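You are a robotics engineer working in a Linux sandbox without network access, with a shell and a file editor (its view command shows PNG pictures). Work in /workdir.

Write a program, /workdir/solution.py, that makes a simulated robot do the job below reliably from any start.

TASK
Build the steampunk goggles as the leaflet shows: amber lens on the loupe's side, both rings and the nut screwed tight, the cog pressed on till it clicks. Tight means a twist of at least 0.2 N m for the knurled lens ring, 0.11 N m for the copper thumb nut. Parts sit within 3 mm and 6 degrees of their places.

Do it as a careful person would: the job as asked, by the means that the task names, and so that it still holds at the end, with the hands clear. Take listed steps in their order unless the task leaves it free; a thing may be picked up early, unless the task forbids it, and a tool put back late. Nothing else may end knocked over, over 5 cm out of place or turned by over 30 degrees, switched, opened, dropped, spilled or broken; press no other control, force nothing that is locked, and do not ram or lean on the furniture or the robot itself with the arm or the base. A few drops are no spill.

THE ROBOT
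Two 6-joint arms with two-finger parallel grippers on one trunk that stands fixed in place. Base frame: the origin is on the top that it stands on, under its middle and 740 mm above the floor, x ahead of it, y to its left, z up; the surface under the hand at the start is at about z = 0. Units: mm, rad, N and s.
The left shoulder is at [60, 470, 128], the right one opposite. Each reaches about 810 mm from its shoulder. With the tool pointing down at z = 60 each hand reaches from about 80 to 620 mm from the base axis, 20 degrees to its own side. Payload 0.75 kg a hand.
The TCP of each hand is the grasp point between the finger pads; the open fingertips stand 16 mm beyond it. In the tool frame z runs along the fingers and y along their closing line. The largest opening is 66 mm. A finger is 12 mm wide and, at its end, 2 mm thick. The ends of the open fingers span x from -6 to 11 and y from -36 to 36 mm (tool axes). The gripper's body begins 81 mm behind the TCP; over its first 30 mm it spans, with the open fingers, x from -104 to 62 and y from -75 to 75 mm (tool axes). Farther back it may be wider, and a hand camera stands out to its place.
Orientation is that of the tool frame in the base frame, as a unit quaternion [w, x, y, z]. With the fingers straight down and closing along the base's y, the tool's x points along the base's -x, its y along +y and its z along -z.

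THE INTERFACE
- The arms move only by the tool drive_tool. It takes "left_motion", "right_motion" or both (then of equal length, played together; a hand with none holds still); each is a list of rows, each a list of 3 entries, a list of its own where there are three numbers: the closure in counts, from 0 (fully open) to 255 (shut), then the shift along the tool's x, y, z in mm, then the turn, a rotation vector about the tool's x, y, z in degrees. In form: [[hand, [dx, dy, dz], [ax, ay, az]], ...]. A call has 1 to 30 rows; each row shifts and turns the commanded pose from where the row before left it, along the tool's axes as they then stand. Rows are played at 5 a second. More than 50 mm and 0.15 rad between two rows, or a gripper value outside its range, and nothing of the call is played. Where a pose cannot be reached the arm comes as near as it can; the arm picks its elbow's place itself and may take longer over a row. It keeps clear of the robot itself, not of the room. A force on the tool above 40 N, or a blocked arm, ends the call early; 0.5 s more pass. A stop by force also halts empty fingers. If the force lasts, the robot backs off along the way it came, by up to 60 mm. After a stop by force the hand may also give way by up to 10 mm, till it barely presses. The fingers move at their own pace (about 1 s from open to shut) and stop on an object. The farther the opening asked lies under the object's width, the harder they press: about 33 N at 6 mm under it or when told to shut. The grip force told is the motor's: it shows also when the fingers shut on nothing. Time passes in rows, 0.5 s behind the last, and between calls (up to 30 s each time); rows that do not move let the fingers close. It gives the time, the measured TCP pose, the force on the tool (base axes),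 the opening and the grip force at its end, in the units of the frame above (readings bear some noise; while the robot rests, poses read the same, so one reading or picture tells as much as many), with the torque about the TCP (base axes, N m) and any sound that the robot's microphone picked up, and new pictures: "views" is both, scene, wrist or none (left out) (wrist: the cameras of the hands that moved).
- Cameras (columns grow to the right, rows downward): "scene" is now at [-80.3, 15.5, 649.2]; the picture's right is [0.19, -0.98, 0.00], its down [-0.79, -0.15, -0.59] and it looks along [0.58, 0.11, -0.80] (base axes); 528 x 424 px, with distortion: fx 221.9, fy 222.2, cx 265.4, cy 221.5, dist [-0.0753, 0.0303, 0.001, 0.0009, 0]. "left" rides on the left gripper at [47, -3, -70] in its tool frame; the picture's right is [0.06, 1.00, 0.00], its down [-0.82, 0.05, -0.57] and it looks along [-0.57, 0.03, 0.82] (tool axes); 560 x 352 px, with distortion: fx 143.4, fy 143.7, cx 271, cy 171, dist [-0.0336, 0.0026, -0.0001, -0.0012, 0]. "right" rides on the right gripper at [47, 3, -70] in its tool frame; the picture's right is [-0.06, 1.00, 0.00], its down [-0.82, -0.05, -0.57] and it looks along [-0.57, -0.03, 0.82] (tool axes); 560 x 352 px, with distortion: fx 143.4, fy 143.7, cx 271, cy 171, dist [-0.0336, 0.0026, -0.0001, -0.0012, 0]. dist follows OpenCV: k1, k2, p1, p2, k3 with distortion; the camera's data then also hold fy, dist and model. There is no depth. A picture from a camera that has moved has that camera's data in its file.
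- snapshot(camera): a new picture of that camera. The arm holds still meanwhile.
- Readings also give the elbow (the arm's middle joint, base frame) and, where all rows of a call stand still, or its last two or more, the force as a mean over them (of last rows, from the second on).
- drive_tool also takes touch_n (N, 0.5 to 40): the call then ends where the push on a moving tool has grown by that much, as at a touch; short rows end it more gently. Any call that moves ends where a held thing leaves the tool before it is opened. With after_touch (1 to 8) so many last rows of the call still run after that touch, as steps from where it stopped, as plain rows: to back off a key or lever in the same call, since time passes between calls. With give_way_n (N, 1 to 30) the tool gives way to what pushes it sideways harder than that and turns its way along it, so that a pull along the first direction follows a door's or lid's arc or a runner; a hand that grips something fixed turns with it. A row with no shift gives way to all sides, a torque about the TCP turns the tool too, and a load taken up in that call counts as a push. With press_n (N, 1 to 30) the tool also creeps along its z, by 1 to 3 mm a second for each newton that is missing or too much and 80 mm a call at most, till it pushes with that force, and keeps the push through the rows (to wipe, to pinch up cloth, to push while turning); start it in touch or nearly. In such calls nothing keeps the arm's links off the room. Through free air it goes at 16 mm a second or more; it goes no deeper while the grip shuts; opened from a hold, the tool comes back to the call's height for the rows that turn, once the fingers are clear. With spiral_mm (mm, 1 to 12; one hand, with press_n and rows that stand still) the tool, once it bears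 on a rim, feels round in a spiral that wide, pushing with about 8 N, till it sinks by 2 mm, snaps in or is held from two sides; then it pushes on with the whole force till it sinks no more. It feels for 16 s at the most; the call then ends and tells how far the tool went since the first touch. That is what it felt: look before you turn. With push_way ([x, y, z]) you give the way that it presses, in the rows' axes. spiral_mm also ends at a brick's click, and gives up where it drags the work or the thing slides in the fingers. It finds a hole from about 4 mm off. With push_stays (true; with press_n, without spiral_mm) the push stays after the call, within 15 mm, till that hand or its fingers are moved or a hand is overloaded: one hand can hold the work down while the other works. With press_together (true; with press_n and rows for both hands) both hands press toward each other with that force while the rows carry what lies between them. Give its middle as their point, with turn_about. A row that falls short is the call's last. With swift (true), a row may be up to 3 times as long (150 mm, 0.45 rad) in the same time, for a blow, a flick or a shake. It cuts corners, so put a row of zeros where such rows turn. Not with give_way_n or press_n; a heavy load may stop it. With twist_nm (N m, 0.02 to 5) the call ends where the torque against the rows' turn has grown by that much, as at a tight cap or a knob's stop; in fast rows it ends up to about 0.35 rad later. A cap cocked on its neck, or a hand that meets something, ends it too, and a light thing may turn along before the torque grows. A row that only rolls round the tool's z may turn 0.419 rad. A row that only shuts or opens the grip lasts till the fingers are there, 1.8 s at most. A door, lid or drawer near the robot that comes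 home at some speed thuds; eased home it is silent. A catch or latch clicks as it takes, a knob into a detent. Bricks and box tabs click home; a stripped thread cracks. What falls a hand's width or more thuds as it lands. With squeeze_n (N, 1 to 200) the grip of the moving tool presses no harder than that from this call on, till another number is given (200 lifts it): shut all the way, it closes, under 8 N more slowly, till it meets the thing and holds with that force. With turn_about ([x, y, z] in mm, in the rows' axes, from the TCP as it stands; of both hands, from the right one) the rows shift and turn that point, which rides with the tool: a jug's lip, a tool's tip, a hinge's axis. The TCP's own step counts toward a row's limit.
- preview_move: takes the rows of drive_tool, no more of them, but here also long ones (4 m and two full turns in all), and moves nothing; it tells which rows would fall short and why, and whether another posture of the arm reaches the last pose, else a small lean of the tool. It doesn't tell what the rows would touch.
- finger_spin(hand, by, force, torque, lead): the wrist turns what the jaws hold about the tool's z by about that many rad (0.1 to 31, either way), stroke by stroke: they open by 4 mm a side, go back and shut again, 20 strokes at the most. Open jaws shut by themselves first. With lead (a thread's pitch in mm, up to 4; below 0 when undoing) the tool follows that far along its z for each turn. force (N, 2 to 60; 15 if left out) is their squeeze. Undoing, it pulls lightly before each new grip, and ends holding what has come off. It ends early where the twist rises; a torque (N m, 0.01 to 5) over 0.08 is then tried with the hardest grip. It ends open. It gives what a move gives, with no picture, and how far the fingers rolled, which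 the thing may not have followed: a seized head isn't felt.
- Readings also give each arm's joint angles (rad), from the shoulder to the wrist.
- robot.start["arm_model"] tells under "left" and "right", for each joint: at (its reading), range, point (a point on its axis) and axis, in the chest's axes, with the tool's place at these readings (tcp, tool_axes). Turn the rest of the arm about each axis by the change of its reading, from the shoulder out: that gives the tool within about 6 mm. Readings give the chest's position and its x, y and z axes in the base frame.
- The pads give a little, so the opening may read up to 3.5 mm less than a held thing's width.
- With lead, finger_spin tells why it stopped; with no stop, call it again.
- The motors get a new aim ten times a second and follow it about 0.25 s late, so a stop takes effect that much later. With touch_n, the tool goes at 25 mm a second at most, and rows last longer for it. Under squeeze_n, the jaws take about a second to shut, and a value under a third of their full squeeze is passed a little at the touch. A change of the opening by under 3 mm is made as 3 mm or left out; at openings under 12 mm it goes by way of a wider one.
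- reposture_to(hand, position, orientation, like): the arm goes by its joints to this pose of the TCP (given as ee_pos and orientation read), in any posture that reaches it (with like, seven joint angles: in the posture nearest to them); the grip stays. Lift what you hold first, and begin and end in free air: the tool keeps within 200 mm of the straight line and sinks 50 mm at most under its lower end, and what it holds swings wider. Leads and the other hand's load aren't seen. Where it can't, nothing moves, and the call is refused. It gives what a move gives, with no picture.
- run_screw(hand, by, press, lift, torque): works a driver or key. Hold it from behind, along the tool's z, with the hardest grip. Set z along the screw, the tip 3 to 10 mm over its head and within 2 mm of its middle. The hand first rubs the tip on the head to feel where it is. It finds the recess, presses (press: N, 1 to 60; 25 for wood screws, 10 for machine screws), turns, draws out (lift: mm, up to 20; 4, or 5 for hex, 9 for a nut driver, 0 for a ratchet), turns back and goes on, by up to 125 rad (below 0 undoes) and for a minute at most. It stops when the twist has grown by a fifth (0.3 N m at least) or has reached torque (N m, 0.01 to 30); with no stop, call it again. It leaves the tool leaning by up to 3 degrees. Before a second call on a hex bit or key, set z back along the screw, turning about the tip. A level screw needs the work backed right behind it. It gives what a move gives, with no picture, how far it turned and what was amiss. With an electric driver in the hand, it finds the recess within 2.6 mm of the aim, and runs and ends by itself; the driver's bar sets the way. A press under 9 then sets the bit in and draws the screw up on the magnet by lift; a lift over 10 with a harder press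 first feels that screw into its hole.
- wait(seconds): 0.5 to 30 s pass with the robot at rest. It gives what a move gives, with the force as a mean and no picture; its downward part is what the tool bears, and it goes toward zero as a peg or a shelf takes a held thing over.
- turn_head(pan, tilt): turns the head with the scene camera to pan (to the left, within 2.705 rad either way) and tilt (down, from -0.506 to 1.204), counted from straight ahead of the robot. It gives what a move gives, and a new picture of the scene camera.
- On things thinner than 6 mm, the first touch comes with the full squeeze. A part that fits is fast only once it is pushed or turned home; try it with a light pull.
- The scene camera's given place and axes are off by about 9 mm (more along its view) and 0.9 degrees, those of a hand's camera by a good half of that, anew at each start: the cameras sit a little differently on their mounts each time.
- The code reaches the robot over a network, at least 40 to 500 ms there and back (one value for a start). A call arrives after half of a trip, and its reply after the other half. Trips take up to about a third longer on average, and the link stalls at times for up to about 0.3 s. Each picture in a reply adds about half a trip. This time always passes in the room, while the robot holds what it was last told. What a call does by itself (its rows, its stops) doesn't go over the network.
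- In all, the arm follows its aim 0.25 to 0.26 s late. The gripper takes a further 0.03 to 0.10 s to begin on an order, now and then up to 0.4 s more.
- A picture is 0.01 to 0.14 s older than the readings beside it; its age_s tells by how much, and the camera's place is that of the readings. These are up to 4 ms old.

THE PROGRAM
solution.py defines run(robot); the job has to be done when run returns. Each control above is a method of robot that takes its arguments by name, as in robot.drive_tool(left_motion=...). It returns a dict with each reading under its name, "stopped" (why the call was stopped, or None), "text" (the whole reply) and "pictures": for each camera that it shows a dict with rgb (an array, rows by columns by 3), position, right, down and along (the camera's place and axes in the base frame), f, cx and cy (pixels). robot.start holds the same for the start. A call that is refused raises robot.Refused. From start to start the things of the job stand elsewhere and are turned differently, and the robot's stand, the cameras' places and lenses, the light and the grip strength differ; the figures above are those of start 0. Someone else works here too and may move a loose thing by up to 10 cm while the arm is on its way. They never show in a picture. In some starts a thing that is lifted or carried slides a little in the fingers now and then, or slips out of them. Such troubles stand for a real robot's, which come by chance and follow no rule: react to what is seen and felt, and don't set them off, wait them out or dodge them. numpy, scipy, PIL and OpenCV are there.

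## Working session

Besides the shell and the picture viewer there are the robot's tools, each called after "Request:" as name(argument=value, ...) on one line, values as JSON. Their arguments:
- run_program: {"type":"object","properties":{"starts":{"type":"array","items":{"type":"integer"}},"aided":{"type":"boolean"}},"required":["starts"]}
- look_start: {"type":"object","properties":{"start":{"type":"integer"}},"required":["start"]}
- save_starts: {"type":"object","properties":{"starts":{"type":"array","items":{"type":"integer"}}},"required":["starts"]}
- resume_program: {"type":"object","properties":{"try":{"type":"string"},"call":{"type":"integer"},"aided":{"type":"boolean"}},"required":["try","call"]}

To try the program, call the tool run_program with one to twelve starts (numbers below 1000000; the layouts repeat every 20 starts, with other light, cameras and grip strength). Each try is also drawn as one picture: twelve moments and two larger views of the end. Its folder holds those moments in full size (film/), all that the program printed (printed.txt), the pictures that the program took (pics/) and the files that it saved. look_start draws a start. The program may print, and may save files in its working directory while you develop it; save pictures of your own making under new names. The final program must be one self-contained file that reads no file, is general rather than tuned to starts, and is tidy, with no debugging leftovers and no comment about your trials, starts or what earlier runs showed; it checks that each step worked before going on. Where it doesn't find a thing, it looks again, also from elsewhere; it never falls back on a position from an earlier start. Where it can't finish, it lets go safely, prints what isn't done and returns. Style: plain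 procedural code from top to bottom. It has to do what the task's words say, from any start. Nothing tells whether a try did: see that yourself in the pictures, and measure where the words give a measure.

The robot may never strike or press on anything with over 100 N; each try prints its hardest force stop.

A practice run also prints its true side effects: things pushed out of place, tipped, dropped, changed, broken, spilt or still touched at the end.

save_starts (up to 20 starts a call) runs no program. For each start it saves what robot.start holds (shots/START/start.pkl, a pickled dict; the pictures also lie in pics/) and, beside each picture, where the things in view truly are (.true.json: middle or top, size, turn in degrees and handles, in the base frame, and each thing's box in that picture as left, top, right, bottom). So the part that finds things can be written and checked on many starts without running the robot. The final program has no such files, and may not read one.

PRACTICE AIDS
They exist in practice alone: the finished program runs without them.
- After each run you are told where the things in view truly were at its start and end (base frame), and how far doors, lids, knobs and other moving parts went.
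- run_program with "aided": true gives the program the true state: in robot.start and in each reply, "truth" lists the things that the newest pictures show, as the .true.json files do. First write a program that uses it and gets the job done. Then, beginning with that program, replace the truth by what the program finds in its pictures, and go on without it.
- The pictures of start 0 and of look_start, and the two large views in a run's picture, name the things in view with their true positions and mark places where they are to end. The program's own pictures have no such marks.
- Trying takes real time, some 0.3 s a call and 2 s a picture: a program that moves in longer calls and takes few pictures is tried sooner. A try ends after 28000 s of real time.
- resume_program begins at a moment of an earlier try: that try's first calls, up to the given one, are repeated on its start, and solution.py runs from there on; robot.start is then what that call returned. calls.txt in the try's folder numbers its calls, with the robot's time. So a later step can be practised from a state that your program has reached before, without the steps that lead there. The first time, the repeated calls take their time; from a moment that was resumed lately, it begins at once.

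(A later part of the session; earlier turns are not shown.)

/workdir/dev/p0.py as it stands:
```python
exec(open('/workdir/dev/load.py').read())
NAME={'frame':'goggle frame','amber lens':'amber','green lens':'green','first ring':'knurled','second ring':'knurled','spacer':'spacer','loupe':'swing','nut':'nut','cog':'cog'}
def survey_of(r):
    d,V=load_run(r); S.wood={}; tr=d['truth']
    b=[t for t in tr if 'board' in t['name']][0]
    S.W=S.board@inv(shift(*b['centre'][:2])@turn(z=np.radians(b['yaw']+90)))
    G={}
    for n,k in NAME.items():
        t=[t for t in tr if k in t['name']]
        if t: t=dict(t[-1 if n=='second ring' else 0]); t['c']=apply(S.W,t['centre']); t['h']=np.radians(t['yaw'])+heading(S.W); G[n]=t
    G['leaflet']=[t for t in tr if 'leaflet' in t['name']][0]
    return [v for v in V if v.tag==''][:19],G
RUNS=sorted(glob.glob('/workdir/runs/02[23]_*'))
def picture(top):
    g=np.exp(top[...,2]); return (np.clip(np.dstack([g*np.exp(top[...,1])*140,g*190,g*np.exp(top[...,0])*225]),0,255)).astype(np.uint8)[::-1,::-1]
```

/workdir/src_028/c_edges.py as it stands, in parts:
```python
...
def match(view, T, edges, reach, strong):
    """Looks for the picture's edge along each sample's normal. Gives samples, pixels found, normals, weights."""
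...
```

View /workdir/v/a.png

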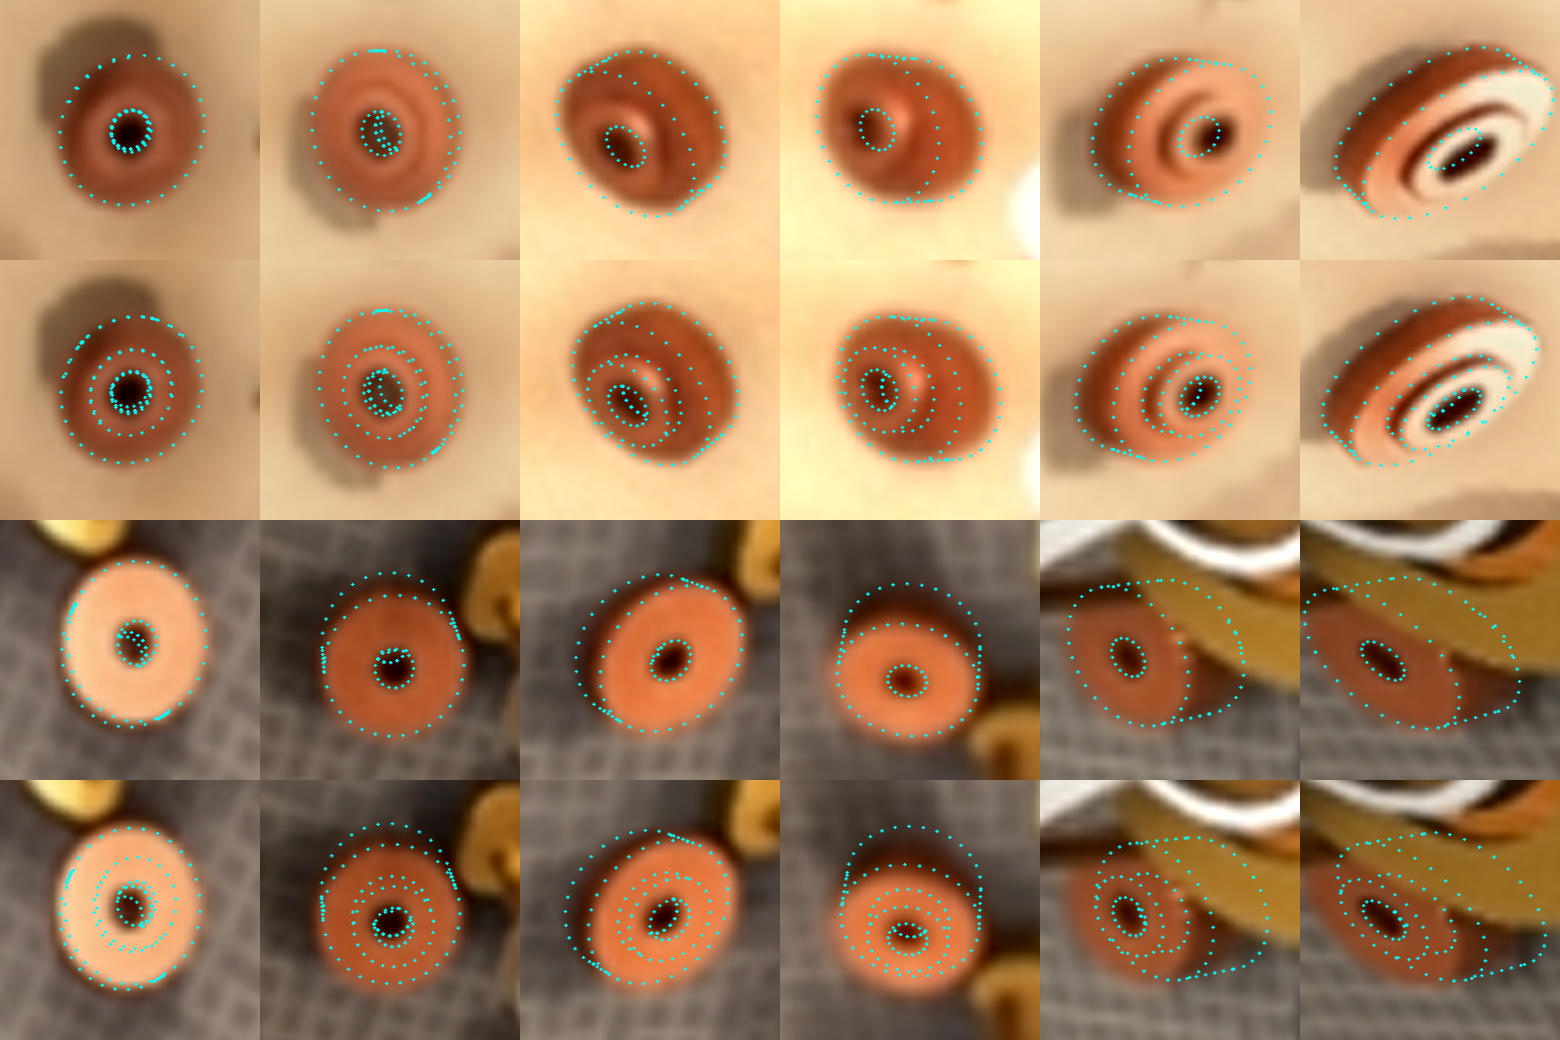

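```bash
cd /workdir; cat > solution.py <<'E'
def run(robot):
    for k in range(2):
        r = robot.drive_tool(right_motion=[[255,[0,0,0],[0,0,0]]], views="both")
        print(r['clock'], r['right_ee_pos'], [(t['name'], t['centre'], t.get('tilt'), t['foot_top_z']) for t in r['truth'] if 'frame' in t['name'] or 'spacer' in t['name']])
E
```

```text
(no output)
```

Request:
resume_program(try="029_start136", call=63, aided=true)

```text
start 136: the program ran to its end; ended at 115 s after 2 calls; force stops 0; side effects: gg frame is still touched; picture: runs/030_start136/film.png
truly, at the start (base frame, mm): goggle frame middle [249.0, -129.0, 38.0], turned 138.0 degrees; green goggle lens middle [335.0, 98.0, 10.0], turned 179.0 degrees; amber goggle lens middle [170.0, 155.0, 14.0], turned -90.0 degrees; black loupe spacer middle [318.0, 8.0, 22.0], turned 60.0 degrees; swing loupe middle [197.0, -308.0, 13.0], turned 131.0 degrees; knurled lens ring middle [287.0, 238.0, 16.0], turned -90.0 degrees; knurled lens ring middle [137.0, 246.0, 16.0], turned 149.0 degrees; copper thumb nut middle [296.0, -347.0, 11.0], turned 2.0 degrees; silver brow cog middle [110.0, -239.0, 11.0], turned -130.0 degrees; goggles leaflet middle [515.0, -62.0, 133.0], turned -93.0 degrees; goggles project board middle [220.0, -25.0, 11.0], turned -90.0 degrees
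truly, at the end (base frame, mm): goggle frame middle [249.0, -131.0, 76.0], turned 138.0 degrees; green goggle lens middle [335.0, 98.0, 10.0], turned 179.0 degrees; amber goggle lens middle [170.0, 155.0, 14.0], turned -90.0 degrees; black loupe spacer middle [318.0, 8.0, 22.0], turned 60.0 degrees; swing loupe middle [197.0, -308.0, 13.0], turned 131.0 degrees; knurled lens ring middle [287.0, 238.0, 16.0], turned -90.0 degrees; knurled lens ring middle [137.0, 246.0, 16.0], turned 149.0 degrees; copper thumb nut middle [296.0, -347.0, 11.0], turned 2.0 degrees; silver brow cog middle [110.0, -239.0, 11.0], turned -130.0 degrees; goggles project board middle [220.0, -25.0, 11.0], turned -90.0 degrees; goggles leaflet middle [515.0, -62.0, 133.0], turned -93.0 degrees; art brush middle [525.0, 649.0, 126.0], turned -162.0 degrees; art brush middle [532.0, 640.0, 125.0], turned -176.0 degrees; tall glass middle [547.0, 653.0, 75.0], turned 90.0 degrees
113.5 [222.9, -111.8, 72.9] [('goggle frame', [249.0, -131.0, 76.0], 0, [48.0, 103.0]), ('black loupe spacer', [318.0, 8.0, 22.0], 0, [9.0, 35.0])]
114.8 [223.2, -111.6, 73.4] [('goggle frame', [249.0, -131.0, 76.0], 0, [48.0, 104.0]), ('black loupe spacer', [318.0, 8.0, 22.0], 0, [9.0, 35.0])]
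```

Request:
resume_program(try="029_start136", call=64, aided=true)

```text
start 136: the program ran to its end; ended at 120 s after 2 calls; force stops 0; side effects: gg frame is still touched; picture: runs/031_start136/film.png
truly, at the start (base frame, mm): goggle frame middle [249.0, -129.0, 38.0], turned 138.0 degrees; green goggle lens middle [335.0, 98.0, 10.0], turned 179.0 degrees; amber goggle lens middle [170.0, 155.0, 14.0], turned -90.0 degrees; black loupe spacer middle [318.0, 8.0, 22.0], turned 60.0 degrees; swing loupe middle [197.0, -308.0, 13.0], turned 131.0 degrees; knurled lens ring middle [287.0, 238.0, 16.0], turned -90.0 degrees; knurled lens ring middle [137.0, 246.0, 16.0], turned 149.0 degrees; copper thumb nut middle [296.0, -347.0, 11.0], turned 2.0 degrees; silver brow cog middle [110.0, -239.0, 11.0], turned -130.0 degrees; goggles leaflet middle [515.0, -62.0, 133.0], turned -93.0 degrees; goggles project board middle [220.0, -25.0, 11.0], turned -90.0 degrees
truly, at the end (base frame, mm): goggle frame middle [241.0, 16.0, 63.0], turned -90.0 degrees; green goggle lens middle [335.0, 98.0, 10.0], turned 179.0 degrees; amber goggle lens middle [170.0, 155.0, 14.0], turned -90.0 degrees; black loupe spacer middle [219.0, 91.0, 17.0], turned -26.0 degrees; swing loupe middle [197.0, -308.0, 13.0], turned 131.0 degrees; knurled lens ring middle [287.0, 238.0, 16.0], turned -90.0 degrees; knurled lens ring middle [137.0, 246.0, 16.0], turned 149.0 degrees; copper thumb nut middle [296.0, -347.0, 11.0], turned 2.0 degrees; silver brow cog middle [110.0, -239.0, 11.0], turned -130.0 degrees; goggles project board middle [220.0, -25.0, 11.0], turned -90.0 degrees; goggles leaflet middle [515.0, -62.0, 133.0], turned -93.0 degrees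; art brush middle [525.0, 649.0, 126.0], turned -162.0 degrees; art brush middle [532.0, 640.0, 125.0], turned -176.0 degrees; tall glass middle [547.0, 653.0, 75.0], turned 90.0 degrees
118.5 [244.1, -32.2, 71.5] [('goggle frame', [241.0, 16.0, 63.0], 13, [9.0, 117.0]), ('black loupe spacer', [219.0, 90.0, 17.0], 90, [7.0, 26.0])]
119.9 [244.1, -32.0, 71.5] [('goggle frame', [241.0, 16.0, 63.0], 13, [9.0, 117.0]), ('black loupe spacer', [219.0, 90.0, 17.0], 90, [7.0, 26.0])]
```

```bash
cd /workdir; python3 - <<'E'
import glob,re,collections,numpy as np
rows=[]
for f in sorted(glob.glob('runs/02[4689]*/debug.txt')):
    L=open(f).read().split('\n'); name=None
    for i,l in enumerate(L):
        m=re.match(r'\d+s PLAN ([a-z ]+) (left|right) .* ([\d.]+)$',l)
        if m: name=m[1]; ln=m[3]
        if 'set down' in l:
            v=float(l.split()[3])
            if name=='frame': rows.append((v,L[i+1].split()[-1],ln,f[5:17]))
            elif v>2: print(name,v,ln,f[5:17],l[:6])
print(sorted(rows))
# colour term of the winner per part
c=collections.defaultdict(list)
for f in sorted(glob.glob('runs/02[689]*/debug.txt')):
    cur=collections.defaultdict(list)
    for l in open(f):
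        m=re.match(r'\d+s     ([a-z ]+) \[.*\] (\S+) (\S+)$',l.strip())
        if m: cur[m[1]].append((float(m[2])+float(m[3]),float(m[2]),float(m[3])))
        if 'FOUND' in l:
            for n,v in cur.items():
                b=max(v)
                if b[0]>.42: c[n].append(b)
            cur=collections.defaultdict(list)
for n,v in c.items():
    v=np.array(v); print(n,len(v),'merit',np.sort(v[:,0])[:5].round(2),'q',np.sort(v[:,1])[:5],'col',np.sort(v[:,2])[:6],np.median(v[:,2]))
E
```

```text
spacer 5.4 0.01 024_start200 1025s 
spacer 10.8 0.63 024_start200 1082s 
amber lens 4.7 0.0 024_start202 189s  
amber lens 3.3 0.0 024_start202 385s  
amber lens 3.3 0.0 024_start202 596s  
amber lens 5.7 0.0 024_start202 793s  
amber lens 32.5 0.0 024_start202 1045s 
spacer 2.1 0.02 028_start240 641s  
cog 2.1 0.4 028_start256 1197s 
green lens 2.3 0.0 029_start136 1509s 
green lens 2.5 0.0 029_start136 2234s 
[(-1.0, '0.42', '0.0', '024_start201'), (-0.9, '0.52', '0.0', '028_start241'), (-0.8, '0.5', '0.0', '026_start224'), (-0.7, '0.42', '0.0', '029_start120'), (-0.6, '0.41', '0.0', '024_start203'), (-0.5, '0.38', '0.0', '028_start259'), (-0.5, '0.41', '0.0', '028_start243'), (-0.5, '0.43', '0.0', '026_start230'), (-0.5, '0.46', '0.0', '028_start240'), (-0.4, '0.5', '0.0', '024_start216'), (-0.4, '0.53', '0.0', '029_start133'), (-0.3, '0.34', '0.0', '026_start232'), (-0.3, '0.46', '0.0', '024_start213'), (-0.3, '0.53', '0.0', '026_start224'), (-0.2, '0.39', '0.0', '024_start219'), (-0.2, '0.5', '0.0', '028_start248'), (-0.2, '0.53', '0.0', '026_start234'), (-0.1, '0.35', '0.0', '026_start232'), (-0.1, '0.36', '0.0', '026_start232'), (-0.1, '0.45', '0.0', '028_start252'), (-0.1, '0.53', '0.0', '028_start256'), (0.0, '0.34', '0.0', '026_start232'), (0.0, '0.34', '0.0', '026_start232'),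 (0.0, '0.45', '0.0', '029_start127'), (0.0, '0.48', '0.0', '024_start200'), (0.1, '0.35', '0.0', '026_start232'), (0.2, '0.33', '0.0', '026_start232'), (0.2, '0.33', '0.0', '026_start232'), (0.2, '0.44', '0.0', '029_start130'), (0.2, '0.45', '0.0', '029_start123'), (0.3, '0.34', '0.0', '026_start232'), (0.3, '0.34', '0.0', '026_start232'), (0.3, '0.36', '0.0', '026_start232'), (0.3, '0.36', '0.0', '026_start232'), (0.3, '0.37', '0.0', '026_start232'), (0.3, '0.38', '0.0', '026_start232'), (0.3, '0.47', '0.0', '029_start138'), (0.4, '0.32', '0.0', '026_start232'), (0.4, '0.34', '0.0', '026_start232'), (0.4, '0.34', '0.0', '026_start232'), (0.5, '0.44', '0.0', '026_start224'), (0.6, '0.34', '0.0', '026_start232'), (0.6, '0.35', '0.0', '026_start232'), (0.6, '0.37', '0.0', '026_start232'), (0.7, '0.33', '0.0', '026_start232'), (0.7, '0.5', '0.0', '024_start207'), (0.7, '0.56', '0.0', '024_start207'), (0.8, '0.32', '0.0', '026_start232'), (0.8, '0.33', '0.0', '026_start232'), (0.8, '0.36', '0.0', '026_start232'), (0.8, '0.44', '0.0', '026_start229'), (0.9, '0.33', '0.0', '026_start232'), (0.9, '0.33', '0.0', '026_start232'), (0.9, '0.34', '0.0', '026_start232'), (0.9, '0.34', '0.0', '026_start232'), (0.9, '0.34', '0.0', '026_start232'), (0.9, '0.35', '0.0', '026_start232'), (0.9, '0.35', '0.0', '026_start232'), (0.9, '0.35', '0.0', '026_start232'), (0.9, '0.36', '0.0', '026_start232'), (0.9, '0.36', '0.0', '026_start232'), (0.9, '0.36', '0.0', '026_start232'), (0.9, '0.37', '0.0', '026_start232'), (0.9, '0.39', '0.0', '026_start232'), (0.9, '0.48', '0.0', '026_start229'), (1.0, '0.31', '0.0', '026_start232'), (1.0, '0.32', '0.0', '026_start232'), (1.0, '0.34', '0.0', '026_start232'), (1.0, '0.35', '0.0', '026_start232'), (1.0, '0.35', '0.0', '026_start232'), (1.0, '0.35', '0.0',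 '026_start232'), (1.0, '0.35', '0.0', '026_start232'), (1.0, '0.36', '0.0', '026_start232'), (1.0, '0.37', '0.0', '026_start232'), (1.1, '0.34', '0.0', '026_start232'), (1.1, '0.35', '0.0', '026_start232'), (1.1, '0.36', '0.0', '026_start232'), (1.1, '0.36', '0.0', '026_start232'), (1.1, '0.37', '0.0', '026_start232'), (1.1, '0.37', '0.0', '026_start232'), (1.1, '0.37', '0.0', '026_start232'), (1.2, '0.47', '0.0', '024_start209'), (2.5, '0.44', '0.0', '024_start213'), (6.2, '0.29', '0.0', '029_start136'), (10.7, '0.39', '0.0', '026_start232')]
frame 85 merit [0.47 0.48 0.49 0.51 0.51] q [0.26 0.28 0.3  0.3  0.32] col [0.07 0.07 0.1  0.1  0.1  0.11] 0.16
amber lens 23 merit [0.62 0.69 0.87 0.89 0.89] q [0.54 0.55 0.59 0.61 0.64] col [0.08 0.14 0.15 0.21 0.24 0.25] 0.3
green lens 30 merit [0.85 0.87 0.9  0.9  0.94] q [0.55 0.59 0.59 0.6  0.6 ] col [0.24 0.26 0.27 0.29 0.3  0.31] 0.34
first ring 38 merit [0.66 0.72 0.75 0.75 0.76] q [0.42 0.49 0.61 0.61 0.62] col [0.01 0.03 0.06 0.09 0.09 0.13] 0.245
second ring 36 merit [0.68 0.72 0.73 0.77 0.77] q [0.5  0.57 0.58 0.59 0.6 ] col [0.06 0.08 0.09 0.11 0.13 0.13] 0.2
nut 58 merit [0.61 0.61 0.61 0.61 0.64] q [0.39 0.39 0.4  0.4  0.43] col [0.03 0.1  0.12 0.13 0.14 0.16] 0.26
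loupe 50 merit [0.51 0.71 0.71 0.73 0.73] q [0.38 0.49 0.5  0.51 0.51] col [0.02 0.13 0.14 0.15 0.16 0.17] 0.25
spacer 39 merit [0.44 0.46 0.51 0.54 0.55] q [0.28 0.31 0.43 0.44 0.45] col [0.05 0.07 0.12 0.13 0.14 0.18] 0.26
cog 81 merit [0.43 0.5  0.5  0.52 0.52] q [0.31 0.32 0.32 0.33 0.33] col [0.09 0.13 0.16 0.16 0.17 0.17] 0.23
```

```bash
cd /workdir; cp -r src src_029; cat dev/ed.py; cat dev/p6.py; cat dev/p15.py | head -70
```

```text
def sub(path, old, new):
    path='/workdir/src/'+path
    s=open(path).read()
    assert s.count(old)==1, (path, s.count(old), old[:70])
    open(path,'w').write(s.replace(old,new))
def between(path, start, end, new):
    path='/workdir/src/'+path
    s=open(path).read(); a=s.index(start); b=s.index(end,a) if end else len(s)
    open(path,'w').write(s[:a]+new+s[b:])
exec(open('/workdir/dev/p0.py').read())
import sys
RUNS=sorted(RUNS,key=lambda r:int(r.split('start')[-1]))
for n in map(int,sys.argv[1:]):
    V,G=survey_of(RUNS[n-100]); S.parts=new_parts(); S.frame=S.parts['frame']; L={}
    def say(_,name,p,q,c): L.setdefault(name,[]).append((q+c,q,p))
    t0=time.time(); find_parts(V); out=[]
    for k,p in S.parts.items():
        if p.pose is None: out.append(k+' NONE'); continue
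        T=p.pose; c=apply(T,[p.middle,0,p.height/2]); t=min([G[k]]+([G['first ring'],G['second ring']] if 'ring' in k else []),key=lambda t:norm(t['c']-c)); d=c-t['c']
        others=[m for m,q,x in L[k] if norm(x-T[:3,3])>25 and not('ring' in k and min(norm(x-G[r]['c']) for r in('first ring','second ring'))<15)]
        bad=norm(d[:2])>2.5 or abs(d[2])>1.6 or abs(np.degrees(np.arccos(T[2,2]))-t['tilt'])>4.5 or (k in('frame','loupe') and abs(wrap(heading(T)-t['h']-(k=='frame')*np.pi/2))>.05)
        out.append(f"{k[:3]} {max(L[k],key=lambda l:l[0])[0]:.2f}/{max(others,default=0):.2f}"+(f" **d{d} t{np.degrees(np.arccos(T[2,2])):.0f}/{t['tilt']}**" if bad else ''))
    print(n,' '.join(out),round(time.time()-t0,1),flush=True)
exec(open('/workdir/dev/load.py').read())
import sys
for n in map(int,sys.argv[1:]):
    S.parts=new_parts(); S.frame=S.parts['frame']; S.begun=False
    S.board,S.leaflet,P,S.arm=pickle.load(open(f'/workdir/cache/found{n}.pkl','rb'))
    for k,p in S.parts.items(): p.pose=levelled(p,P[k]) if tilt(P[k])>.9 else P[k]
    out=[]; t0=time.time()
    try:
      for _ in range(40):
            if not undone(): break
            action,p=undone()[0]
            w=next_way(p)
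            if w is None:
                p.fast=True
                if action=='screw': out.append(f"[{on_strap(S.frame.pose,hands_for(p)[1])[0]:.1f}]")
                continue
            q=w.part
            if w.hold is None:
                out.append(f'DRAG {q.name} {w.hand} {w.cost:.1f}'); q.pose=rested(q,shift(*(w.target-w.start)[:3,3]*.6)@shift(*q.pose[:3,3])@turn(z=heading(q.pose))); continue
            out.append(f"{q.name[:3]}.{w.hand[0]}{w.cost:.1f}"+(f"p{lean(w.target@w.hold):.1f}" if lean(w.target@w.hold)>.05 else '')+('' if w.seat is not None else f"->({w.target[0,3]:.0f},{w.target[1,3]:.0f},{np.degrees(heading(w.target)):.0f},t{tilt(w.target):.1f})"))
            S.begun|= q is S.frame or w.seat is not None
            if w.seat is not None: mark_fitted(q,w.seat); continue
            q.pose=w.target if tilt(w.target)>.9 or tilt(w.target)<.01 else rested(q,shift(*w.target[:3,3]))
    except Trouble as e: out.append('!!'+str(e))
    print(n,' '.join(out),round(time.time()-t0),flush=True)
```

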